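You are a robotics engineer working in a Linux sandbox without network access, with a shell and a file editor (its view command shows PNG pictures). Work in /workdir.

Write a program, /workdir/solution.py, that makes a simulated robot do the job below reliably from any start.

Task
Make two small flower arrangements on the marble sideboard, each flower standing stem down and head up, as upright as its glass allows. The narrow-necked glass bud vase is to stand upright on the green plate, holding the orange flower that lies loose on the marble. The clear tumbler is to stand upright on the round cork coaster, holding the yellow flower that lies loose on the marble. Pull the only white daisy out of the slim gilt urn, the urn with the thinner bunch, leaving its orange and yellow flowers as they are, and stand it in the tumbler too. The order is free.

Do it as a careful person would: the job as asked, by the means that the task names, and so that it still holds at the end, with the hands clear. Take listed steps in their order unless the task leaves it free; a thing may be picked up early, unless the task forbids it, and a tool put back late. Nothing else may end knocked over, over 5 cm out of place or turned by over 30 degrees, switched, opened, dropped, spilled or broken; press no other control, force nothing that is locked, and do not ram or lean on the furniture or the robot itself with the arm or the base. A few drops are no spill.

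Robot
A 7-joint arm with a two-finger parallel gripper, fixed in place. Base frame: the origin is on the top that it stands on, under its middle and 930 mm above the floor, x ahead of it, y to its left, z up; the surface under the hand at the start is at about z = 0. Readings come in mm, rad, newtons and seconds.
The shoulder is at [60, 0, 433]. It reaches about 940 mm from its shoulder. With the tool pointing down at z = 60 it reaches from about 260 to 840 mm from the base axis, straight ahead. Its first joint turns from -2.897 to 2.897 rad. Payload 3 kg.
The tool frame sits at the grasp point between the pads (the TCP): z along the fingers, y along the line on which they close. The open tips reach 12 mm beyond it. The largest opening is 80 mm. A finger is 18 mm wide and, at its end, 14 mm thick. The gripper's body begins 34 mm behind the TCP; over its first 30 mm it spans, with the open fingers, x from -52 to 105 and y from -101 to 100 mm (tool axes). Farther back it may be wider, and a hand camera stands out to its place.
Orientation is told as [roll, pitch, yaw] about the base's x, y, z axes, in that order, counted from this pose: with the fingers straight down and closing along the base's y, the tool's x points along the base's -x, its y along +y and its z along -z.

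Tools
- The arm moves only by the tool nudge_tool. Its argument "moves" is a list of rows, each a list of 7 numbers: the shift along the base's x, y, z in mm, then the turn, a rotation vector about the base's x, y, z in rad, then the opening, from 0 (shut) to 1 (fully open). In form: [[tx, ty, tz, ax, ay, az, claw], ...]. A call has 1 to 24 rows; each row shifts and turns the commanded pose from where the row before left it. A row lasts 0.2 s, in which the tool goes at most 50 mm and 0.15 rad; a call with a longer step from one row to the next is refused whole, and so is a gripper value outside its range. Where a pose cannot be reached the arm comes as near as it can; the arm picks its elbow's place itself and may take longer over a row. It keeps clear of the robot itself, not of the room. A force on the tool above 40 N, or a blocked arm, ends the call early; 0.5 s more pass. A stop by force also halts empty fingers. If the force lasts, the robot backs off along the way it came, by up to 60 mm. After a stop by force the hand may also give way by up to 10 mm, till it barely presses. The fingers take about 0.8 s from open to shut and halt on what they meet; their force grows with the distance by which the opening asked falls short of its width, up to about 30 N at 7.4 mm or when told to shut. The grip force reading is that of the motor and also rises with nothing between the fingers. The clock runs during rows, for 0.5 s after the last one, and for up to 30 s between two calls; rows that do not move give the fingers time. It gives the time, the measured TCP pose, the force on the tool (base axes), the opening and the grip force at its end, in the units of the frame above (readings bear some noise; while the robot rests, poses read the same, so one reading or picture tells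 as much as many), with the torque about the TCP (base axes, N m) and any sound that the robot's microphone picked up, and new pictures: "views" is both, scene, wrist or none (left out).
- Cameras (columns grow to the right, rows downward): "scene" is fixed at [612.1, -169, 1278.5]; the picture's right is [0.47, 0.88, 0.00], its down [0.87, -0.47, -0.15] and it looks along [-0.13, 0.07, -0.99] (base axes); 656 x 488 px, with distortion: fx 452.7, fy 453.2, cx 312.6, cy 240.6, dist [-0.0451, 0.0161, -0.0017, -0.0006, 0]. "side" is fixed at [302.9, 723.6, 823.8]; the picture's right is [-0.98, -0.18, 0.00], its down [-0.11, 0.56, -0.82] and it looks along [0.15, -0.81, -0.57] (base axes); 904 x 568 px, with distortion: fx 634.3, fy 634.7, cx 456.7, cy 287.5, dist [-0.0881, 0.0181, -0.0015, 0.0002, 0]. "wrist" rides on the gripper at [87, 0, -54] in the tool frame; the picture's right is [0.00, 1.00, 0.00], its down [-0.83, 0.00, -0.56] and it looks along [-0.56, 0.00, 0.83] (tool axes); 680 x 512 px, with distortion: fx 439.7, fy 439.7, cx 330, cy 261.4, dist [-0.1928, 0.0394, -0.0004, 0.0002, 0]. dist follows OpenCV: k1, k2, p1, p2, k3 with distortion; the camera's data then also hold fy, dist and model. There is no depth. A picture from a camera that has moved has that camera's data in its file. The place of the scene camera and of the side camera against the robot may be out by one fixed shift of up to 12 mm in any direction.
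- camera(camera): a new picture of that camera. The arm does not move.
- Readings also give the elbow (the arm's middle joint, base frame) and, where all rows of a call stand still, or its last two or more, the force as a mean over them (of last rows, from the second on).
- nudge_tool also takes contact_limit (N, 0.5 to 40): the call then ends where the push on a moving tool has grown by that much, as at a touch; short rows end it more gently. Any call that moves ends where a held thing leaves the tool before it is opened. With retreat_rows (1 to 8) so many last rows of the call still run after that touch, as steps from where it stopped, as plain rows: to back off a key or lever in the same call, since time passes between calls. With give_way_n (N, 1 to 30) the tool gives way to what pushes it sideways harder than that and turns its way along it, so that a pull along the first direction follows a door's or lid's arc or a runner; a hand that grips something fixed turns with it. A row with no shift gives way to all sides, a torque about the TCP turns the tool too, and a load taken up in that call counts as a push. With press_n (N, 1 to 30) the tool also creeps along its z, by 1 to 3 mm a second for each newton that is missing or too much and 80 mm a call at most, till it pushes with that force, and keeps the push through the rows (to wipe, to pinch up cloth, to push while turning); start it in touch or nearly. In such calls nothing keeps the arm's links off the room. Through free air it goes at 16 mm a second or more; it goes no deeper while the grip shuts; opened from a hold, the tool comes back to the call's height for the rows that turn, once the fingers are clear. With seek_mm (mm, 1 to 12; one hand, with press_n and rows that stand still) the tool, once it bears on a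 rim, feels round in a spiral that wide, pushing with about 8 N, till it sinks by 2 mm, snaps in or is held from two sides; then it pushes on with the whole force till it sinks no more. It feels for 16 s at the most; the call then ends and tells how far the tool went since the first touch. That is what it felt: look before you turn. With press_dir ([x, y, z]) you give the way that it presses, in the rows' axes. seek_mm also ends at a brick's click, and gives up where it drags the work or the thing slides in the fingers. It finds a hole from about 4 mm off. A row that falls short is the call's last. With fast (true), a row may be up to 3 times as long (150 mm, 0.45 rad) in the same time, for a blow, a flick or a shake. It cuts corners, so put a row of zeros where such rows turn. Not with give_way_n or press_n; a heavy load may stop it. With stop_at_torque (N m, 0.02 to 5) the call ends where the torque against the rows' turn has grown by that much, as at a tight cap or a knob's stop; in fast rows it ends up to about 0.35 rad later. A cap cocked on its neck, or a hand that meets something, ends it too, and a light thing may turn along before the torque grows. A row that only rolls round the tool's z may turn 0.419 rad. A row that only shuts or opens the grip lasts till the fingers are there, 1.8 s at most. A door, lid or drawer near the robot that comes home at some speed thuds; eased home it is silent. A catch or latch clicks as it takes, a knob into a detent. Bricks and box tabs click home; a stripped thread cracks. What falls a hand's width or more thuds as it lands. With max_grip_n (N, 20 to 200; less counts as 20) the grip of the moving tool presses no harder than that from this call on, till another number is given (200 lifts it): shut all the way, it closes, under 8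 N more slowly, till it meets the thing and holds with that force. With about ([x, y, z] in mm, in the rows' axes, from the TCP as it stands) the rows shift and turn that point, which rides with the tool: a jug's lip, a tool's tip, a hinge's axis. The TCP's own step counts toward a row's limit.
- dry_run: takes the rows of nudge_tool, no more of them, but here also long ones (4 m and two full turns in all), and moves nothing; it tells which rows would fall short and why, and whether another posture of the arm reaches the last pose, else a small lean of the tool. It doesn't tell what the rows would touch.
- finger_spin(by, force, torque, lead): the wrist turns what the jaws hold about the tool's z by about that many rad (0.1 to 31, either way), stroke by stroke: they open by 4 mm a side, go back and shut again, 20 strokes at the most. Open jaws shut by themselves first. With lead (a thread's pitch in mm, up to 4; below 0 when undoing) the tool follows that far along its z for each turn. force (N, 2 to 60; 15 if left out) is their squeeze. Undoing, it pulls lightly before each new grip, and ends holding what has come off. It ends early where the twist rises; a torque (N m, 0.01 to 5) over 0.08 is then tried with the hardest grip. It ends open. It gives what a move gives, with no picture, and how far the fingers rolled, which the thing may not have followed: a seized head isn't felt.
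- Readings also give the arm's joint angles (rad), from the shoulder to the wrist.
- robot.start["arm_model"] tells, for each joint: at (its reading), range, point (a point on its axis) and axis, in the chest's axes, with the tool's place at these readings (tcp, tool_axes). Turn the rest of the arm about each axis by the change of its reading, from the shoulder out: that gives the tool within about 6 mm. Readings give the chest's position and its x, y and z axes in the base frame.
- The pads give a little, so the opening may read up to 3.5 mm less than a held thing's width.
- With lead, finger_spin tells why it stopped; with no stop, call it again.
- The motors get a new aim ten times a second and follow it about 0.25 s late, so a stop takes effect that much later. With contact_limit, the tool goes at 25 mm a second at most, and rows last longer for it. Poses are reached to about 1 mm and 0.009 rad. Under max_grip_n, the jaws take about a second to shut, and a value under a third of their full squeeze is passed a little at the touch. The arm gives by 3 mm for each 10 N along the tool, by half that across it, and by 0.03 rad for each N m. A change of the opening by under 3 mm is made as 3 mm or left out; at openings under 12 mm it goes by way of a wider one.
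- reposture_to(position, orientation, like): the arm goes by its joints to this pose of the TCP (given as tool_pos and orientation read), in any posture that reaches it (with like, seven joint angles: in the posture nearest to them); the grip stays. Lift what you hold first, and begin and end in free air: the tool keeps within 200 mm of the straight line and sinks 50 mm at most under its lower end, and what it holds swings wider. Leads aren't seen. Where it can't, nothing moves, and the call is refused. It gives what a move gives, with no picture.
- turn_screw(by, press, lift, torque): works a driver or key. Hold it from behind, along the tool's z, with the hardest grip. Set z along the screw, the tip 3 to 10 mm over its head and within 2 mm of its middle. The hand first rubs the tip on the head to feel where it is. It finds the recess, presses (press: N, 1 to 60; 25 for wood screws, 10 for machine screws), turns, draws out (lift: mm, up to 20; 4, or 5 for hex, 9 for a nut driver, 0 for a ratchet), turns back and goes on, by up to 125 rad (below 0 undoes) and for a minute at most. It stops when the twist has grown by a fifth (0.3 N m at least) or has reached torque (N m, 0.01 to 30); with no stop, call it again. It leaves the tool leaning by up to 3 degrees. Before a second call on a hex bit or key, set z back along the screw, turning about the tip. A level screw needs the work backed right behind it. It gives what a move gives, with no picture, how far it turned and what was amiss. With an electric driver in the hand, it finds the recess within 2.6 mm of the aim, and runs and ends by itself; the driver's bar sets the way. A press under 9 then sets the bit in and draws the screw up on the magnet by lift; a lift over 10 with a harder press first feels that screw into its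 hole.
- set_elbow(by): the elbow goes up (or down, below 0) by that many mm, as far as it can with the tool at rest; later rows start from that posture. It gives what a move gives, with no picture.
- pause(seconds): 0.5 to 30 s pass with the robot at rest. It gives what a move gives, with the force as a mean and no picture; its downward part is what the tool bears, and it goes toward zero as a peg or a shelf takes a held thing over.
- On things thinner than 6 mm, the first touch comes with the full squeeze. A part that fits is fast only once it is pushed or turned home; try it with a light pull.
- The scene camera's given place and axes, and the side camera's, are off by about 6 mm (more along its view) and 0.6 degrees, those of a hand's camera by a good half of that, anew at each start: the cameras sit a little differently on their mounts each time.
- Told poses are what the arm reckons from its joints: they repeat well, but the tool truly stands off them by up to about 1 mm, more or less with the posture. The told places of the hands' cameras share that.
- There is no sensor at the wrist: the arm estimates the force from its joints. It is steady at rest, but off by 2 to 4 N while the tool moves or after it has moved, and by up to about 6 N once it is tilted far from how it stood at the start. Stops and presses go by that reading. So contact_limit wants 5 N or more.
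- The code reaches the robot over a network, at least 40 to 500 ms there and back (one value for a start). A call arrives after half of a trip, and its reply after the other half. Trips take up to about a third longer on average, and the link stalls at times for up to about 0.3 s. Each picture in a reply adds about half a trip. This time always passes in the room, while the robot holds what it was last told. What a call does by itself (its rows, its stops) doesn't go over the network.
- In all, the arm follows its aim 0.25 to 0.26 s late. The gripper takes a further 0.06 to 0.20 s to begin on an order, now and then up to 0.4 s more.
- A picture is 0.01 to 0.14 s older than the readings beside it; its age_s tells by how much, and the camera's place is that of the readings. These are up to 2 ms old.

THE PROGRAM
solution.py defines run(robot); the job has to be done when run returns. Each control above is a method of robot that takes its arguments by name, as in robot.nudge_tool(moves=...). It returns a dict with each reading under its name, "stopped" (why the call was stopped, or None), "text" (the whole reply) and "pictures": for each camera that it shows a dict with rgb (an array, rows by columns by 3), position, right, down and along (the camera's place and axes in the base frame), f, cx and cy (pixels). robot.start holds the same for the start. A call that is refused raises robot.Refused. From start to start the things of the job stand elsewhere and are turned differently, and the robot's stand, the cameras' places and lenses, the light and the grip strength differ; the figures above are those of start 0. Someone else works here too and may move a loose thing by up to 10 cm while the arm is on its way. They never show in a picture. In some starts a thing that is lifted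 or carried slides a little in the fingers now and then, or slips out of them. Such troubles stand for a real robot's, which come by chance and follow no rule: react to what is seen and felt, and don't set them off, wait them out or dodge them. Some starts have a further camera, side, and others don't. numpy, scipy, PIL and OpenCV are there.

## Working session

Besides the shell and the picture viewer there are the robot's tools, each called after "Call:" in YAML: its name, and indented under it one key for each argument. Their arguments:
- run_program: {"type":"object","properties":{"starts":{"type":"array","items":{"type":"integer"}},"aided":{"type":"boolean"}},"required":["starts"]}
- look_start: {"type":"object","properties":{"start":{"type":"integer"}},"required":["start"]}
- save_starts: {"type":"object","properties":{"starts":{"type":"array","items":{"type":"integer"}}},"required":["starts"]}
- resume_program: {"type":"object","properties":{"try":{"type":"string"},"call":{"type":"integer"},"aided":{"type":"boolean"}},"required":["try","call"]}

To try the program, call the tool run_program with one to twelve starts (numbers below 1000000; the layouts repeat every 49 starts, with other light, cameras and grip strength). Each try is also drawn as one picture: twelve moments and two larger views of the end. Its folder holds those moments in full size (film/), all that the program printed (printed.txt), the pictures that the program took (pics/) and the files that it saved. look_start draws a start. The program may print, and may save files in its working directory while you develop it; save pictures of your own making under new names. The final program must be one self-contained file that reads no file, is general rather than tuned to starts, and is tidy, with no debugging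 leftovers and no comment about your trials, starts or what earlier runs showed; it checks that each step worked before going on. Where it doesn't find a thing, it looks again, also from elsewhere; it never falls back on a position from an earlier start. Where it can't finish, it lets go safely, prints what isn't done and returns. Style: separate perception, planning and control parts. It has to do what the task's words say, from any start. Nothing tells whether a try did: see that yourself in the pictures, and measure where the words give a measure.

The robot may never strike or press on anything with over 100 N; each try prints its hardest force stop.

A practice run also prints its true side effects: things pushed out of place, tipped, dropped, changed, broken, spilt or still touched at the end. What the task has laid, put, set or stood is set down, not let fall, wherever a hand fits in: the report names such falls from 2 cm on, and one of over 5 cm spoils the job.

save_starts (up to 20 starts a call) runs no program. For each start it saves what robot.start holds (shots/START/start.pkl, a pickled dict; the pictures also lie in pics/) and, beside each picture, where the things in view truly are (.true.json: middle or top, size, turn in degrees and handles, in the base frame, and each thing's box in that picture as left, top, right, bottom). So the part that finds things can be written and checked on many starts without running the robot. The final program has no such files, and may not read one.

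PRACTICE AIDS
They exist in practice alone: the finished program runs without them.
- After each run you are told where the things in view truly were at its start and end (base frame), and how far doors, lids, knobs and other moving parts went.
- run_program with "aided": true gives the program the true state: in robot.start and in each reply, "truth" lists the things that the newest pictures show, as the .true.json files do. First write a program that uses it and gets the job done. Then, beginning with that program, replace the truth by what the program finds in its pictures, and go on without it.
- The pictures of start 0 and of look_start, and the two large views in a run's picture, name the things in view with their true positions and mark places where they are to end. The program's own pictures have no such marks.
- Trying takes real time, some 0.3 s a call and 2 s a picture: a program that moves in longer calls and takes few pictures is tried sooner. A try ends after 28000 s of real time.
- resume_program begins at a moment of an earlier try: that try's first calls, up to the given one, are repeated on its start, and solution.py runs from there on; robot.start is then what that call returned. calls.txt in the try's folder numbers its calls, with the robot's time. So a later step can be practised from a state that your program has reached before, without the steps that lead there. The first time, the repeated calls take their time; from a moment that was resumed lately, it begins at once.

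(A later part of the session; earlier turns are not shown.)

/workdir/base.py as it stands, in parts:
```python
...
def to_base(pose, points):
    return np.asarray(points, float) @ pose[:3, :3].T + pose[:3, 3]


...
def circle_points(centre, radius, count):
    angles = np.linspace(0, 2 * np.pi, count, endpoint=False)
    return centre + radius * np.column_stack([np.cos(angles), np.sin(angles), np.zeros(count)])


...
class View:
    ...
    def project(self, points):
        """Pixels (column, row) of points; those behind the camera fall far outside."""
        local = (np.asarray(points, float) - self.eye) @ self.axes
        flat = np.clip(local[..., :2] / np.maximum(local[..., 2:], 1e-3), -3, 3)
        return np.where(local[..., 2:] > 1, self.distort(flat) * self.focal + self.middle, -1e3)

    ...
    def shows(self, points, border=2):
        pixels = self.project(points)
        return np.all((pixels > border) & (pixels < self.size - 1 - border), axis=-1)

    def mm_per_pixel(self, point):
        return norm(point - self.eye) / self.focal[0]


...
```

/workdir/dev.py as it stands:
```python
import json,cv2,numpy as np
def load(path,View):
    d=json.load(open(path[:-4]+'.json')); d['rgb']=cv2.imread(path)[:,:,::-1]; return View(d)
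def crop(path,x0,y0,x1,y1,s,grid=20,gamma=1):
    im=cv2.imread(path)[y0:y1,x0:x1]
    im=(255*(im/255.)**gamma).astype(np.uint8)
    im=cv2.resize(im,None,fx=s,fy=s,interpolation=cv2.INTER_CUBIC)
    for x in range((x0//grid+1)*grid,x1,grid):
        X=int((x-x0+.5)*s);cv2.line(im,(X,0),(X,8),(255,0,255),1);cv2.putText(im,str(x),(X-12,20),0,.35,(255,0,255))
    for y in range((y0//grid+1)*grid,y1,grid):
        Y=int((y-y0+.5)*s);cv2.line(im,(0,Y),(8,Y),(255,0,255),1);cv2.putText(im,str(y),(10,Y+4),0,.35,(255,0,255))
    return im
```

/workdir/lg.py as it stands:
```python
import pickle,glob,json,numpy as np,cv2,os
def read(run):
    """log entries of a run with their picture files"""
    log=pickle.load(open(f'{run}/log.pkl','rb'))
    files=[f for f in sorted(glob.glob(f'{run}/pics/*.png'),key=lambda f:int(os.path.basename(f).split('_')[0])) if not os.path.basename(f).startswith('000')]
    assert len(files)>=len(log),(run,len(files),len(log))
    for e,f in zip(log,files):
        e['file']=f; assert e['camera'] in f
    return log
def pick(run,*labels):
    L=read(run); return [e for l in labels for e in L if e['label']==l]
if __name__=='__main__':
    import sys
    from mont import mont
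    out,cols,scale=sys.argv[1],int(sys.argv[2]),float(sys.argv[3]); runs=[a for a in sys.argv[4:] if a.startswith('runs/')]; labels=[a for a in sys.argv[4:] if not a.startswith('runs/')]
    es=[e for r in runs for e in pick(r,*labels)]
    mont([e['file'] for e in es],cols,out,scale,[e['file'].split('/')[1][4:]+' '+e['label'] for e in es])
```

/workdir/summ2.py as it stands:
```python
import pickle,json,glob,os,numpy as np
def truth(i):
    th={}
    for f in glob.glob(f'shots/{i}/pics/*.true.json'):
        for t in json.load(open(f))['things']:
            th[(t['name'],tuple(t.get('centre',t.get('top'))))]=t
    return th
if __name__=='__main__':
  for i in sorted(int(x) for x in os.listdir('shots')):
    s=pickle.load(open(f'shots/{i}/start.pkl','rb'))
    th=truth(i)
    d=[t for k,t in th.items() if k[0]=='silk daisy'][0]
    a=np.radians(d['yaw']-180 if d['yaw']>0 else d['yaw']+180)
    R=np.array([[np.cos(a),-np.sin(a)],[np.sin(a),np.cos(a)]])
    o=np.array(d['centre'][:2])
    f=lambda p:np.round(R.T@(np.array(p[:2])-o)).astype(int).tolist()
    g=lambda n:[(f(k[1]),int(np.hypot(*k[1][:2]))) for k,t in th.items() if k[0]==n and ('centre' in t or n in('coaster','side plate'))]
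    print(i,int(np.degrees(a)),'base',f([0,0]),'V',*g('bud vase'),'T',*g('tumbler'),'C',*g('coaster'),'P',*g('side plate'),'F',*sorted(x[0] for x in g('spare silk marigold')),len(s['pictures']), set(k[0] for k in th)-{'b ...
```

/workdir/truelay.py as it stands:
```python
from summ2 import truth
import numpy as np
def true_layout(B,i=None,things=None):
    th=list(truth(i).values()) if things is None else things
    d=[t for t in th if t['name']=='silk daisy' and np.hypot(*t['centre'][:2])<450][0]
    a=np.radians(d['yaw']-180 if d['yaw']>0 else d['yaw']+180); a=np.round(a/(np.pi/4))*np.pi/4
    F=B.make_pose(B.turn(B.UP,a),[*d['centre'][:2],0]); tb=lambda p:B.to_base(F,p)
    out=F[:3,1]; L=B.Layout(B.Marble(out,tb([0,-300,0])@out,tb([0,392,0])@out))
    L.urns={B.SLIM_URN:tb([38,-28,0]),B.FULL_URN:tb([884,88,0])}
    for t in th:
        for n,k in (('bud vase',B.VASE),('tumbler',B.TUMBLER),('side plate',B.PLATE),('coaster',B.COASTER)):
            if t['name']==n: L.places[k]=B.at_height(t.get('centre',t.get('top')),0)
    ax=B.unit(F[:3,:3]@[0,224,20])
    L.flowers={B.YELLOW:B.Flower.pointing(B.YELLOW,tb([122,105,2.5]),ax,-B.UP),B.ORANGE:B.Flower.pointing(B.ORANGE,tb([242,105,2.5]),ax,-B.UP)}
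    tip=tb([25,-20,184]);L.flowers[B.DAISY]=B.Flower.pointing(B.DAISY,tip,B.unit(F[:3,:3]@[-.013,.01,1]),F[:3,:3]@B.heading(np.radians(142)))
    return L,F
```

View /workdir/v/a.png

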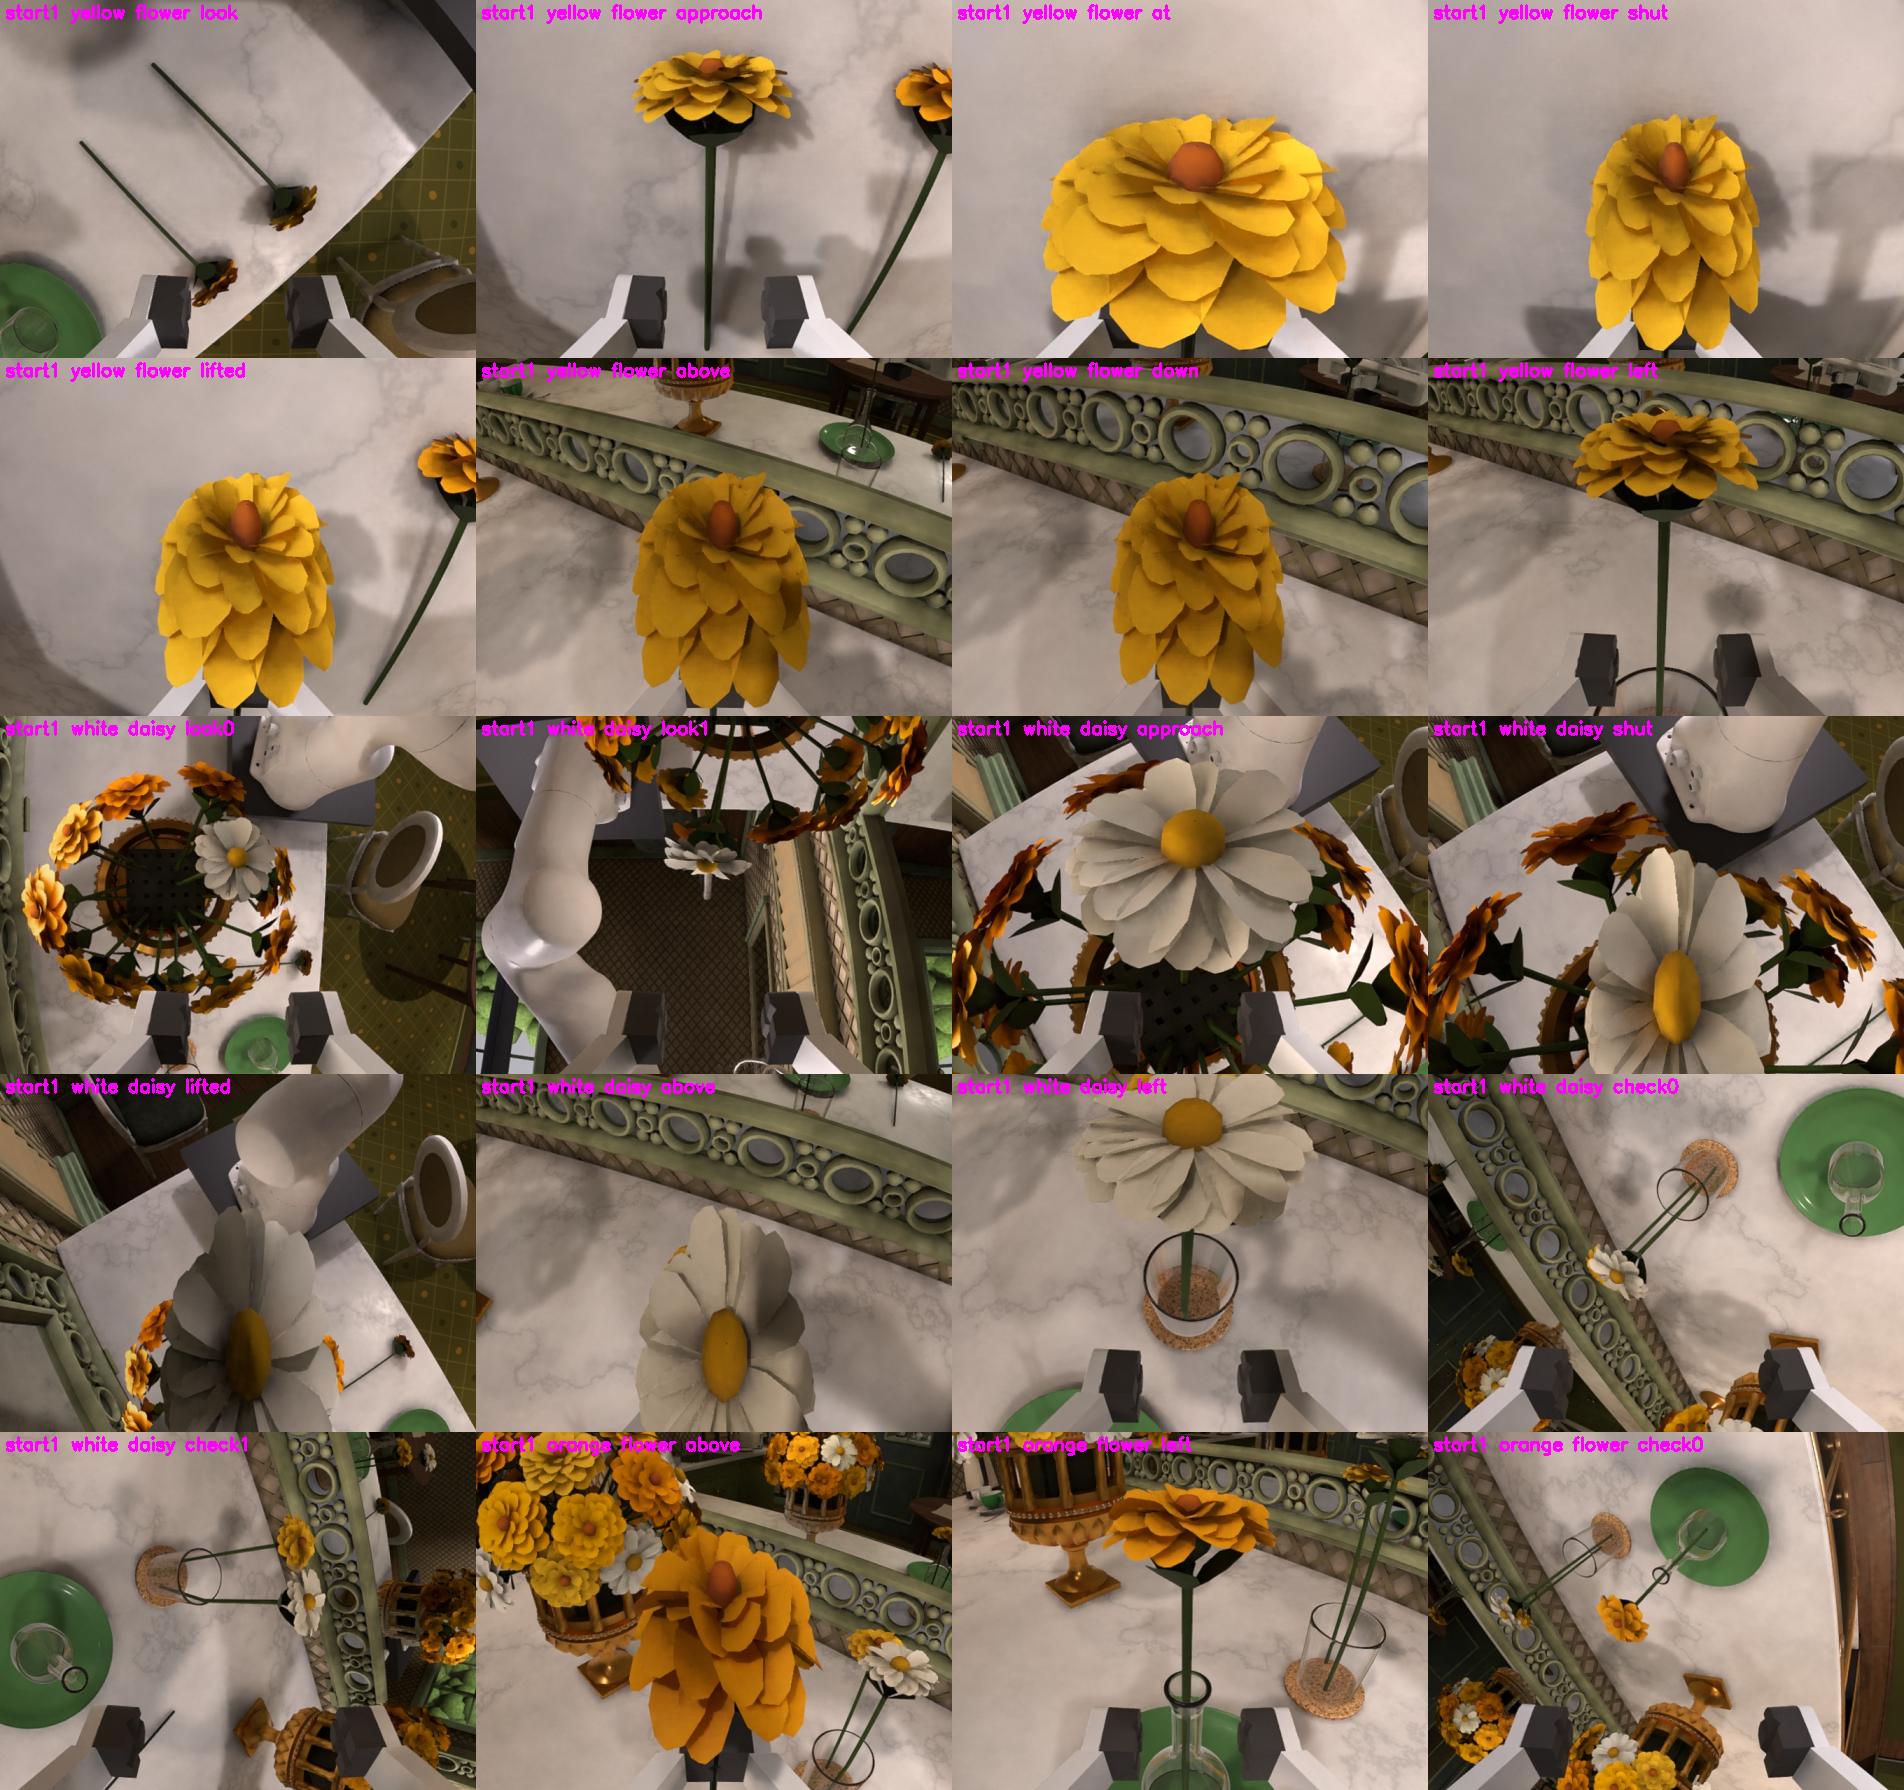

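```bash
cd /workdir && cat src/[0-4]*.py > base.py && cat > t.py <<'E'
import base as B, numpy as np, cv2, glob
from dev import load
from summ2 import truth
from truelay import true_layout
import lg
np.set_printoptions(precision=2,suppress=True,linewidth=200)
def white(rgb):
    p=rgb[::4,::4].reshape(-1,3).astype(np.float32)+1
    hi,lo=p.max(1),p.min(1)
    pale=(lo>0.66*hi)&(hi>90)&(hi<250)
    w=np.median(p[pale]/p[pale].mean(1,keepdims=True),0)
    return w,pale.mean(),np.median(hi[pale])
def hsv(v):
    w,_,_=white(v.rgb); return cv2.cvtColor((v.rgb/255/w).astype(np.float32),cv2.COLOR_RGB2HSV)
def samp(v,H,pts):
    px=v.project(pts)[v.shows(pts)].round().astype(int)
    return np.median(H[px[:,1],px[:,0]],0) if len(px)>3 else np.full(3,np.nan)
R={k:[] for k in('w','plate','cork','marble','carpet','frame')}
for i in range(60):
    L,F=true_layout(B,i)
    v=load(f'shots/{i}/pics/000_scene.png',B.View); H=hsv(v); R['w'].append([*white(v.rgb)[0],*white(v.rgb)[1:]])
    R['plate'].append(samp(v,H,B.circle_points(L.places[B.PLATE]+B.UP*10,50,30)))
    R['cork'].append(samp(v,H,B.circle_points(L.places[B.COASTER]+B.UP*6,20,30)))
    line=lambda y,z=0:B.to_base(F,[[x,y,z] for x in range(250,750,10)])
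    R['marble'].append(samp(v,H,line(-200)));R['carpet'].append(samp(v,H,line(520)));R['frame'].append(samp(v,H,line(-280,80)))
for k,a in R.items(): print(k,*np.nanpercentile(np.array(a),[0,5,50,95,100],axis=0))
for r in sorted(glob.glob('runs/017_start*'))+sorted(glob.glob('runs/016_start*')):
    if r.endswith('png'): continue
    W=[[*white(cv2.imread(e['file'])[:,:,::-1])[0],*white(cv2.imread(e['file'])[:,:,::-1])[1:]] for e in lg.read(r) if e['camera']=='wrist']
    print(r,*np.percentile(W,[0,50,100],axis=0))
E
python3 t.py
```

```text
w [  1.     0.98   0.88   0.31 125.  ] [  1.01   0.99   0.9    0.36 141.9 ] [  1.05   1.     0.95   0.44 159.5 ] [  1.09   1.02   0.98   0.59 184.  ] [  1.11   1.03   1.     0.62 199.  ]
plate [110.57   0.32   0.3 ] [111.9    0.36   0.35] [115.96   0.39   0.45] [118.55   0.43   0.57] [120.03   0.44   0.67]
cork [30.48  0.41  0.47] [30.8   0.44  0.54] [31.57  0.46  0.66] [32.23  0.49  0.78] [32.51  0.49  0.91]
marble [29.8   0.01  0.41] [60.45  0.01  0.54] [221.21   0.02   0.66] [244.22   0.03   0.81] [258.46   0.05   0.95]
carpet [22.22  0.03  0.09] [48.16  0.39  0.16] [53.91  0.61  0.25] [64.14  0.69  0.41] [226.74   0.7    0.57]
frame [34.72  0.02  0.18] [40.46  0.02  0.33] [70.35  0.17  0.44] [76.08  0.23  0.59] [227.92   0.34   0.72]
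runs/017_start1 [  1.07   0.98   0.89   0.21 140.  ] [  1.09   0.99   0.92   0.62 173.  ] [  1.12   1.     0.94   0.86 202.  ]
runs/017_start2 [  1.01   1.     0.92   0.11 156.  ] [  1.02   1.01   0.97   0.65 207.  ] [  1.06   1.02   0.99   0.86 233.  ]
runs/017_start3 [  1.09   0.98   0.88   0.24 119.  ] [  1.12   0.99   0.89   0.76 150.  ] [  1.13   0.99   0.92   0.92 181.  ]
runs/017_start4 [  0.99   0.99   0.95   0.22 131.  ] [  1.02   0.99   0.98   0.55 169.5 ] [  1.05   1.     1.02   0.86 197.  ]
runs/017_start5 [  1.01   1.     0.93   0.11 128.  ] [  1.04   1.     0.96   0.65 163.  ] [  1.06   1.02   0.99   0.93 196.  ]
runs/017_start6 [  0.99   1.01   0.93   0.24 143.  ] [  1.     1.01   0.98   0.65 186.  ] [  1.04   1.02   1.     0.91 219.  ]
runs/016_start1 [  1.07   0.98   0.84   0.05 122.  ] [  1.09   0.99   0.92   0.61 168.  ] [  1.14   1.02   0.95   0.87 208.  ]
runs/016_start2 [  1.01   1.     0.81   0.05 138.  ] [  1.02   1.01   0.97   0.62 201.  ] [  1.08   1.1    0.99   0.88 229.  ]
```

```bash
cd /workdir && cat > t2.py <<'E'
exec(open('t.py').read().split('R={k')[0])
for r in ['runs/017_start%d'%i for i in range(1,7)]:
    log=lg.read(r)
    for lab in ['lookout0','lookout1','lookout2','scene0','yellow flower look','yellow flower approach','orange flower approach']:
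        es=[e for e in log if e['label']==lab]
        if not es: continue
        e=es[0]; v=load(e['file'],B.View); H=hsv(v); F=e['F']; out=[]
        for n,X in (('Y',122),('O',242)):
            if 'orange' in lab and n=='Y': continue
            head=B.to_base(F,[X,325,23])
            if not v.shows(head): continue
            c=v.project(head); rr=36/v.mm_per_pixel(head); yy,xx=np.mgrid[:H.shape[0],:H.shape[1]]
            m=((xx-c[0])**2+(yy-c[1])**2<rr*rr)&(H[...,1]>0.7)&(H[...,0]<60)&(H[...,2]>0.2)
            st=B.to_base(F,[[X,y,3+(y-105)*.09] for y in range(120,280,4)]); px=v.project(st)[v.shows(st,9)].round().astype(int)
            cols=[H[y-7:y+8,x-7:x+8].reshape(-1,3)[np.argsort(H[y-7:y+8,x-7:x+8,2].ravel())[6]] for x,y in px]
            out.append(f'{n} area {m.sum()*v.mm_per_pixel(head)**2:.0f} hsv {np.median(H[m],0) if m.any() else 0} stem {np.median(cols,0) if cols else 0}')
        if out: print(r[-1],lab[:16],*out)
E
python3 t2.py
```

```text
1 lookout0 Y area 140 hsv [39.65  0.86  0.22] stem [74.45  0.25  0.17]
1 lookout1 Y area 365 hsv [41.44  0.84  0.32] stem [68.88  0.25  0.17] O area 620 hsv [34.27  0.87  0.37] stem [70.45  0.18  0.21]
1 lookout2 Y area 969 hsv [41.61  0.86  0.48] stem [70.47  0.3   0.16] O area 1089 hsv [36.36  0.9   0.51] stem [63.72  0.22  0.16]
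1 scene0 Y area 62 hsv [39.93  0.74  0.24] stem [212.49   0.04   0.4 ] O area 96 hsv [29.74  0.78  0.29] stem [209.21   0.02   0.42]
1 yellow flower lo Y area 529 hsv [39.99  0.9   0.27] stem [76.66  0.39  0.14] O area 552 hsv [32.35  0.9   0.28] stem [81.82  0.44  0.18]
1 yellow flower ap Y area 1438 hsv [42.59  0.86  0.61] stem [74.67  0.54  0.13]
1 orange flower ap O area 1651 hsv [36.99  0.93  0.7 ] stem [85.63  0.54  0.14]
2 lookout0 Y area 390 hsv [39.82  0.86  0.3 ] stem [96.89  0.19  0.26] O area 602 hsv [33.46  0.87  0.38] stem [94.96  0.16  0.27]
2 lookout1 Y area 775 hsv [41.94  0.83  0.63] stem [91.94  0.22  0.28] O area 931 hsv [35.76  0.9   0.63] stem [90.62  0.14  0.3 ]
2 lookout2 Y area 1028 hsv [41.35  0.84  0.73] stem [93.47  0.17  0.33] O area 0 hsv 0 stem [225.61   0.02   1.  ]
2 scene0 Y area 46 hsv [41.16  1.    0.21] stem [82.26  0.24  0.16] O area 205 hsv [30.6   0.83  0.26] stem [82.11  0.33  0.14]
2 yellow flower lo Y area 685 hsv [40.67  0.88  0.46] stem [88.65  0.41  0.2 ] O area 885 hsv [34.4   0.93  0.52] stem [90.68  0.39  0.25]
2 yellow flower ap Y area 1203 hsv [42.42  0.86  0.74] stem [80.48  0.4   0.15]
2 orange flower ap O area 1477 hsv [37.4   0.92  0.87] stem [87.96  0.38  0.2 ]
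3 lookout0 Y area 375 hsv [40.31  0.87  0.22] stem [69.44  0.35  0.14]
3 lookout1 Y area 347 hsv [41.68  0.87  0.29] stem [64.23  0.41  0.12] O area 541 hsv [35.12  0.89  0.36] stem [65.41  0.4   0.14]
3 lookout2 Y area 957 hsv [42.01  0.85  0.46] stem [65.76  0.52  0.11] O area 1185 hsv [36.63  0.91  0.53] stem [66.09  0.49  0.13]
3 scene0 Y area 64 hsv [41.73  0.88  0.24] stem [163.57   0.04   0.3 ] O area 121 hsv [33.56  0.86  0.26] stem [160.67   0.04   0.32]
3 yellow flower lo Y area 396 hsv [41.95  0.88  0.25] stem [66.35  0.58  0.08] O area 392 hsv [34.16  0.91  0.25] stem [71.08  0.46  0.13]
3 yellow flower ap Y area 790 hsv [42.14  0.87  0.41] stem [62.9   0.55  0.06]
4 lookout0 Y area 367 hsv [40.66  0.88  0.22] stem [157.25   0.1    0.23]
4 lookout1 Y area 383 hsv [42.72  0.84  0.29] stem [154.98   0.11   0.24] O area 623 hsv [36.07  0.86  0.42] stem [155.19   0.09   0.29]
4 lookout2 Y area 974 hsv [42.61  0.82  0.49] stem [137.48   0.09   0.24] O area 1132 hsv [36.43  0.88  0.61] stem [222.33   0.08   0.3 ]
4 scene0 Y area 66 hsv [37.43  0.78  0.25] stem [205.1    0.08   0.32] O area 144 hsv [28.79  0.82  0.25] stem [192.01   0.05   0.34]
4 yellow flower lo Y area 553 hsv [41.21  0.87  0.26] stem [103.05   0.24   0.16] O area 237 hsv [33.93  0.87  0.3 ] stem [91.84  0.31  0.21]
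4 yellow flower ap Y area 776 hsv [42.27  0.86  0.43] stem [89.78  0.39  0.1 ]
4 orange flower ap O area 1438 hsv [36.76  0.92  0.64] stem [85.52  0.43  0.12]
5 lookout0 Y area 340 hsv [42.28  0.83  0.31] stem [92.31  0.17  0.18] O area 571 hsv [35.86  0.85  0.35] stem [93.51  0.13  0.21]
5 lookout1 Y area 958 hsv [42.4   0.86  0.48] stem [85.91  0.18  0.18] O area 1149 hsv [36.56  0.91  0.51] stem [84.43  0.15  0.21]
5 lookout2 Y area 1392 hsv [42.11  0.85  0.58] stem [85.69  0.21  0.2 ] O area 0 hsv 0 stem [79.23  0.08  0.31]
5 scene0 Y area 971 hsv [42.13  0.85  0.47] stem [76.7   0.14  0.2 ] O area 1227 hsv [36.79  0.9   0.54] stem [75.65  0.12  0.22]
5 yellow flower lo Y area 444 hsv [41.46  0.87  0.27] stem [89.21  0.35  0.14] O area 438 hsv [33.3   0.89  0.26] stem [88.89  0.41  0.16]
5 yellow flower ap Y area 1423 hsv [43.22  0.84  0.66] stem [79.33  0.53  0.09]
5 orange flower ap O area 1638 hsv [37.52  0.92  0.71] stem [81.92  0.45  0.1 ]
6 lookout1 Y area 239 hsv [41.39  0.92  0.27] stem [100.53   0.35   0.17] O area 543 hsv [33.99  0.85  0.36] stem [98.86  0.29  0.17]
6 lookout2 Y area 769 hsv [42.49  0.85  0.54] stem [97.8   0.41  0.15] O area 922 hsv [36.15  0.91  0.55] stem [93.34  0.35  0.18]
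6 scene0 Y area 425 hsv [40.6   0.85  0.24] stem [68.99  0.37  0.15] O area 422 hsv [32.3   0.88  0.25] stem [71.92  0.39  0.17]
6 yellow flower lo Y area 458 hsv [40.69  0.89  0.26] stem [92.12  0.44  0.14] O area 544 hsv [32.78  0.91  0.28] stem [91.43  0.47  0.19]
6 yellow flower ap Y area 1320 hsv [42.85  0.86  0.66] stem [87.07  0.3   0.12]
6 orange flower ap O area 1596 hsv [37.58  0.93  0.65] stem [87.47  0.37  0.13]
```

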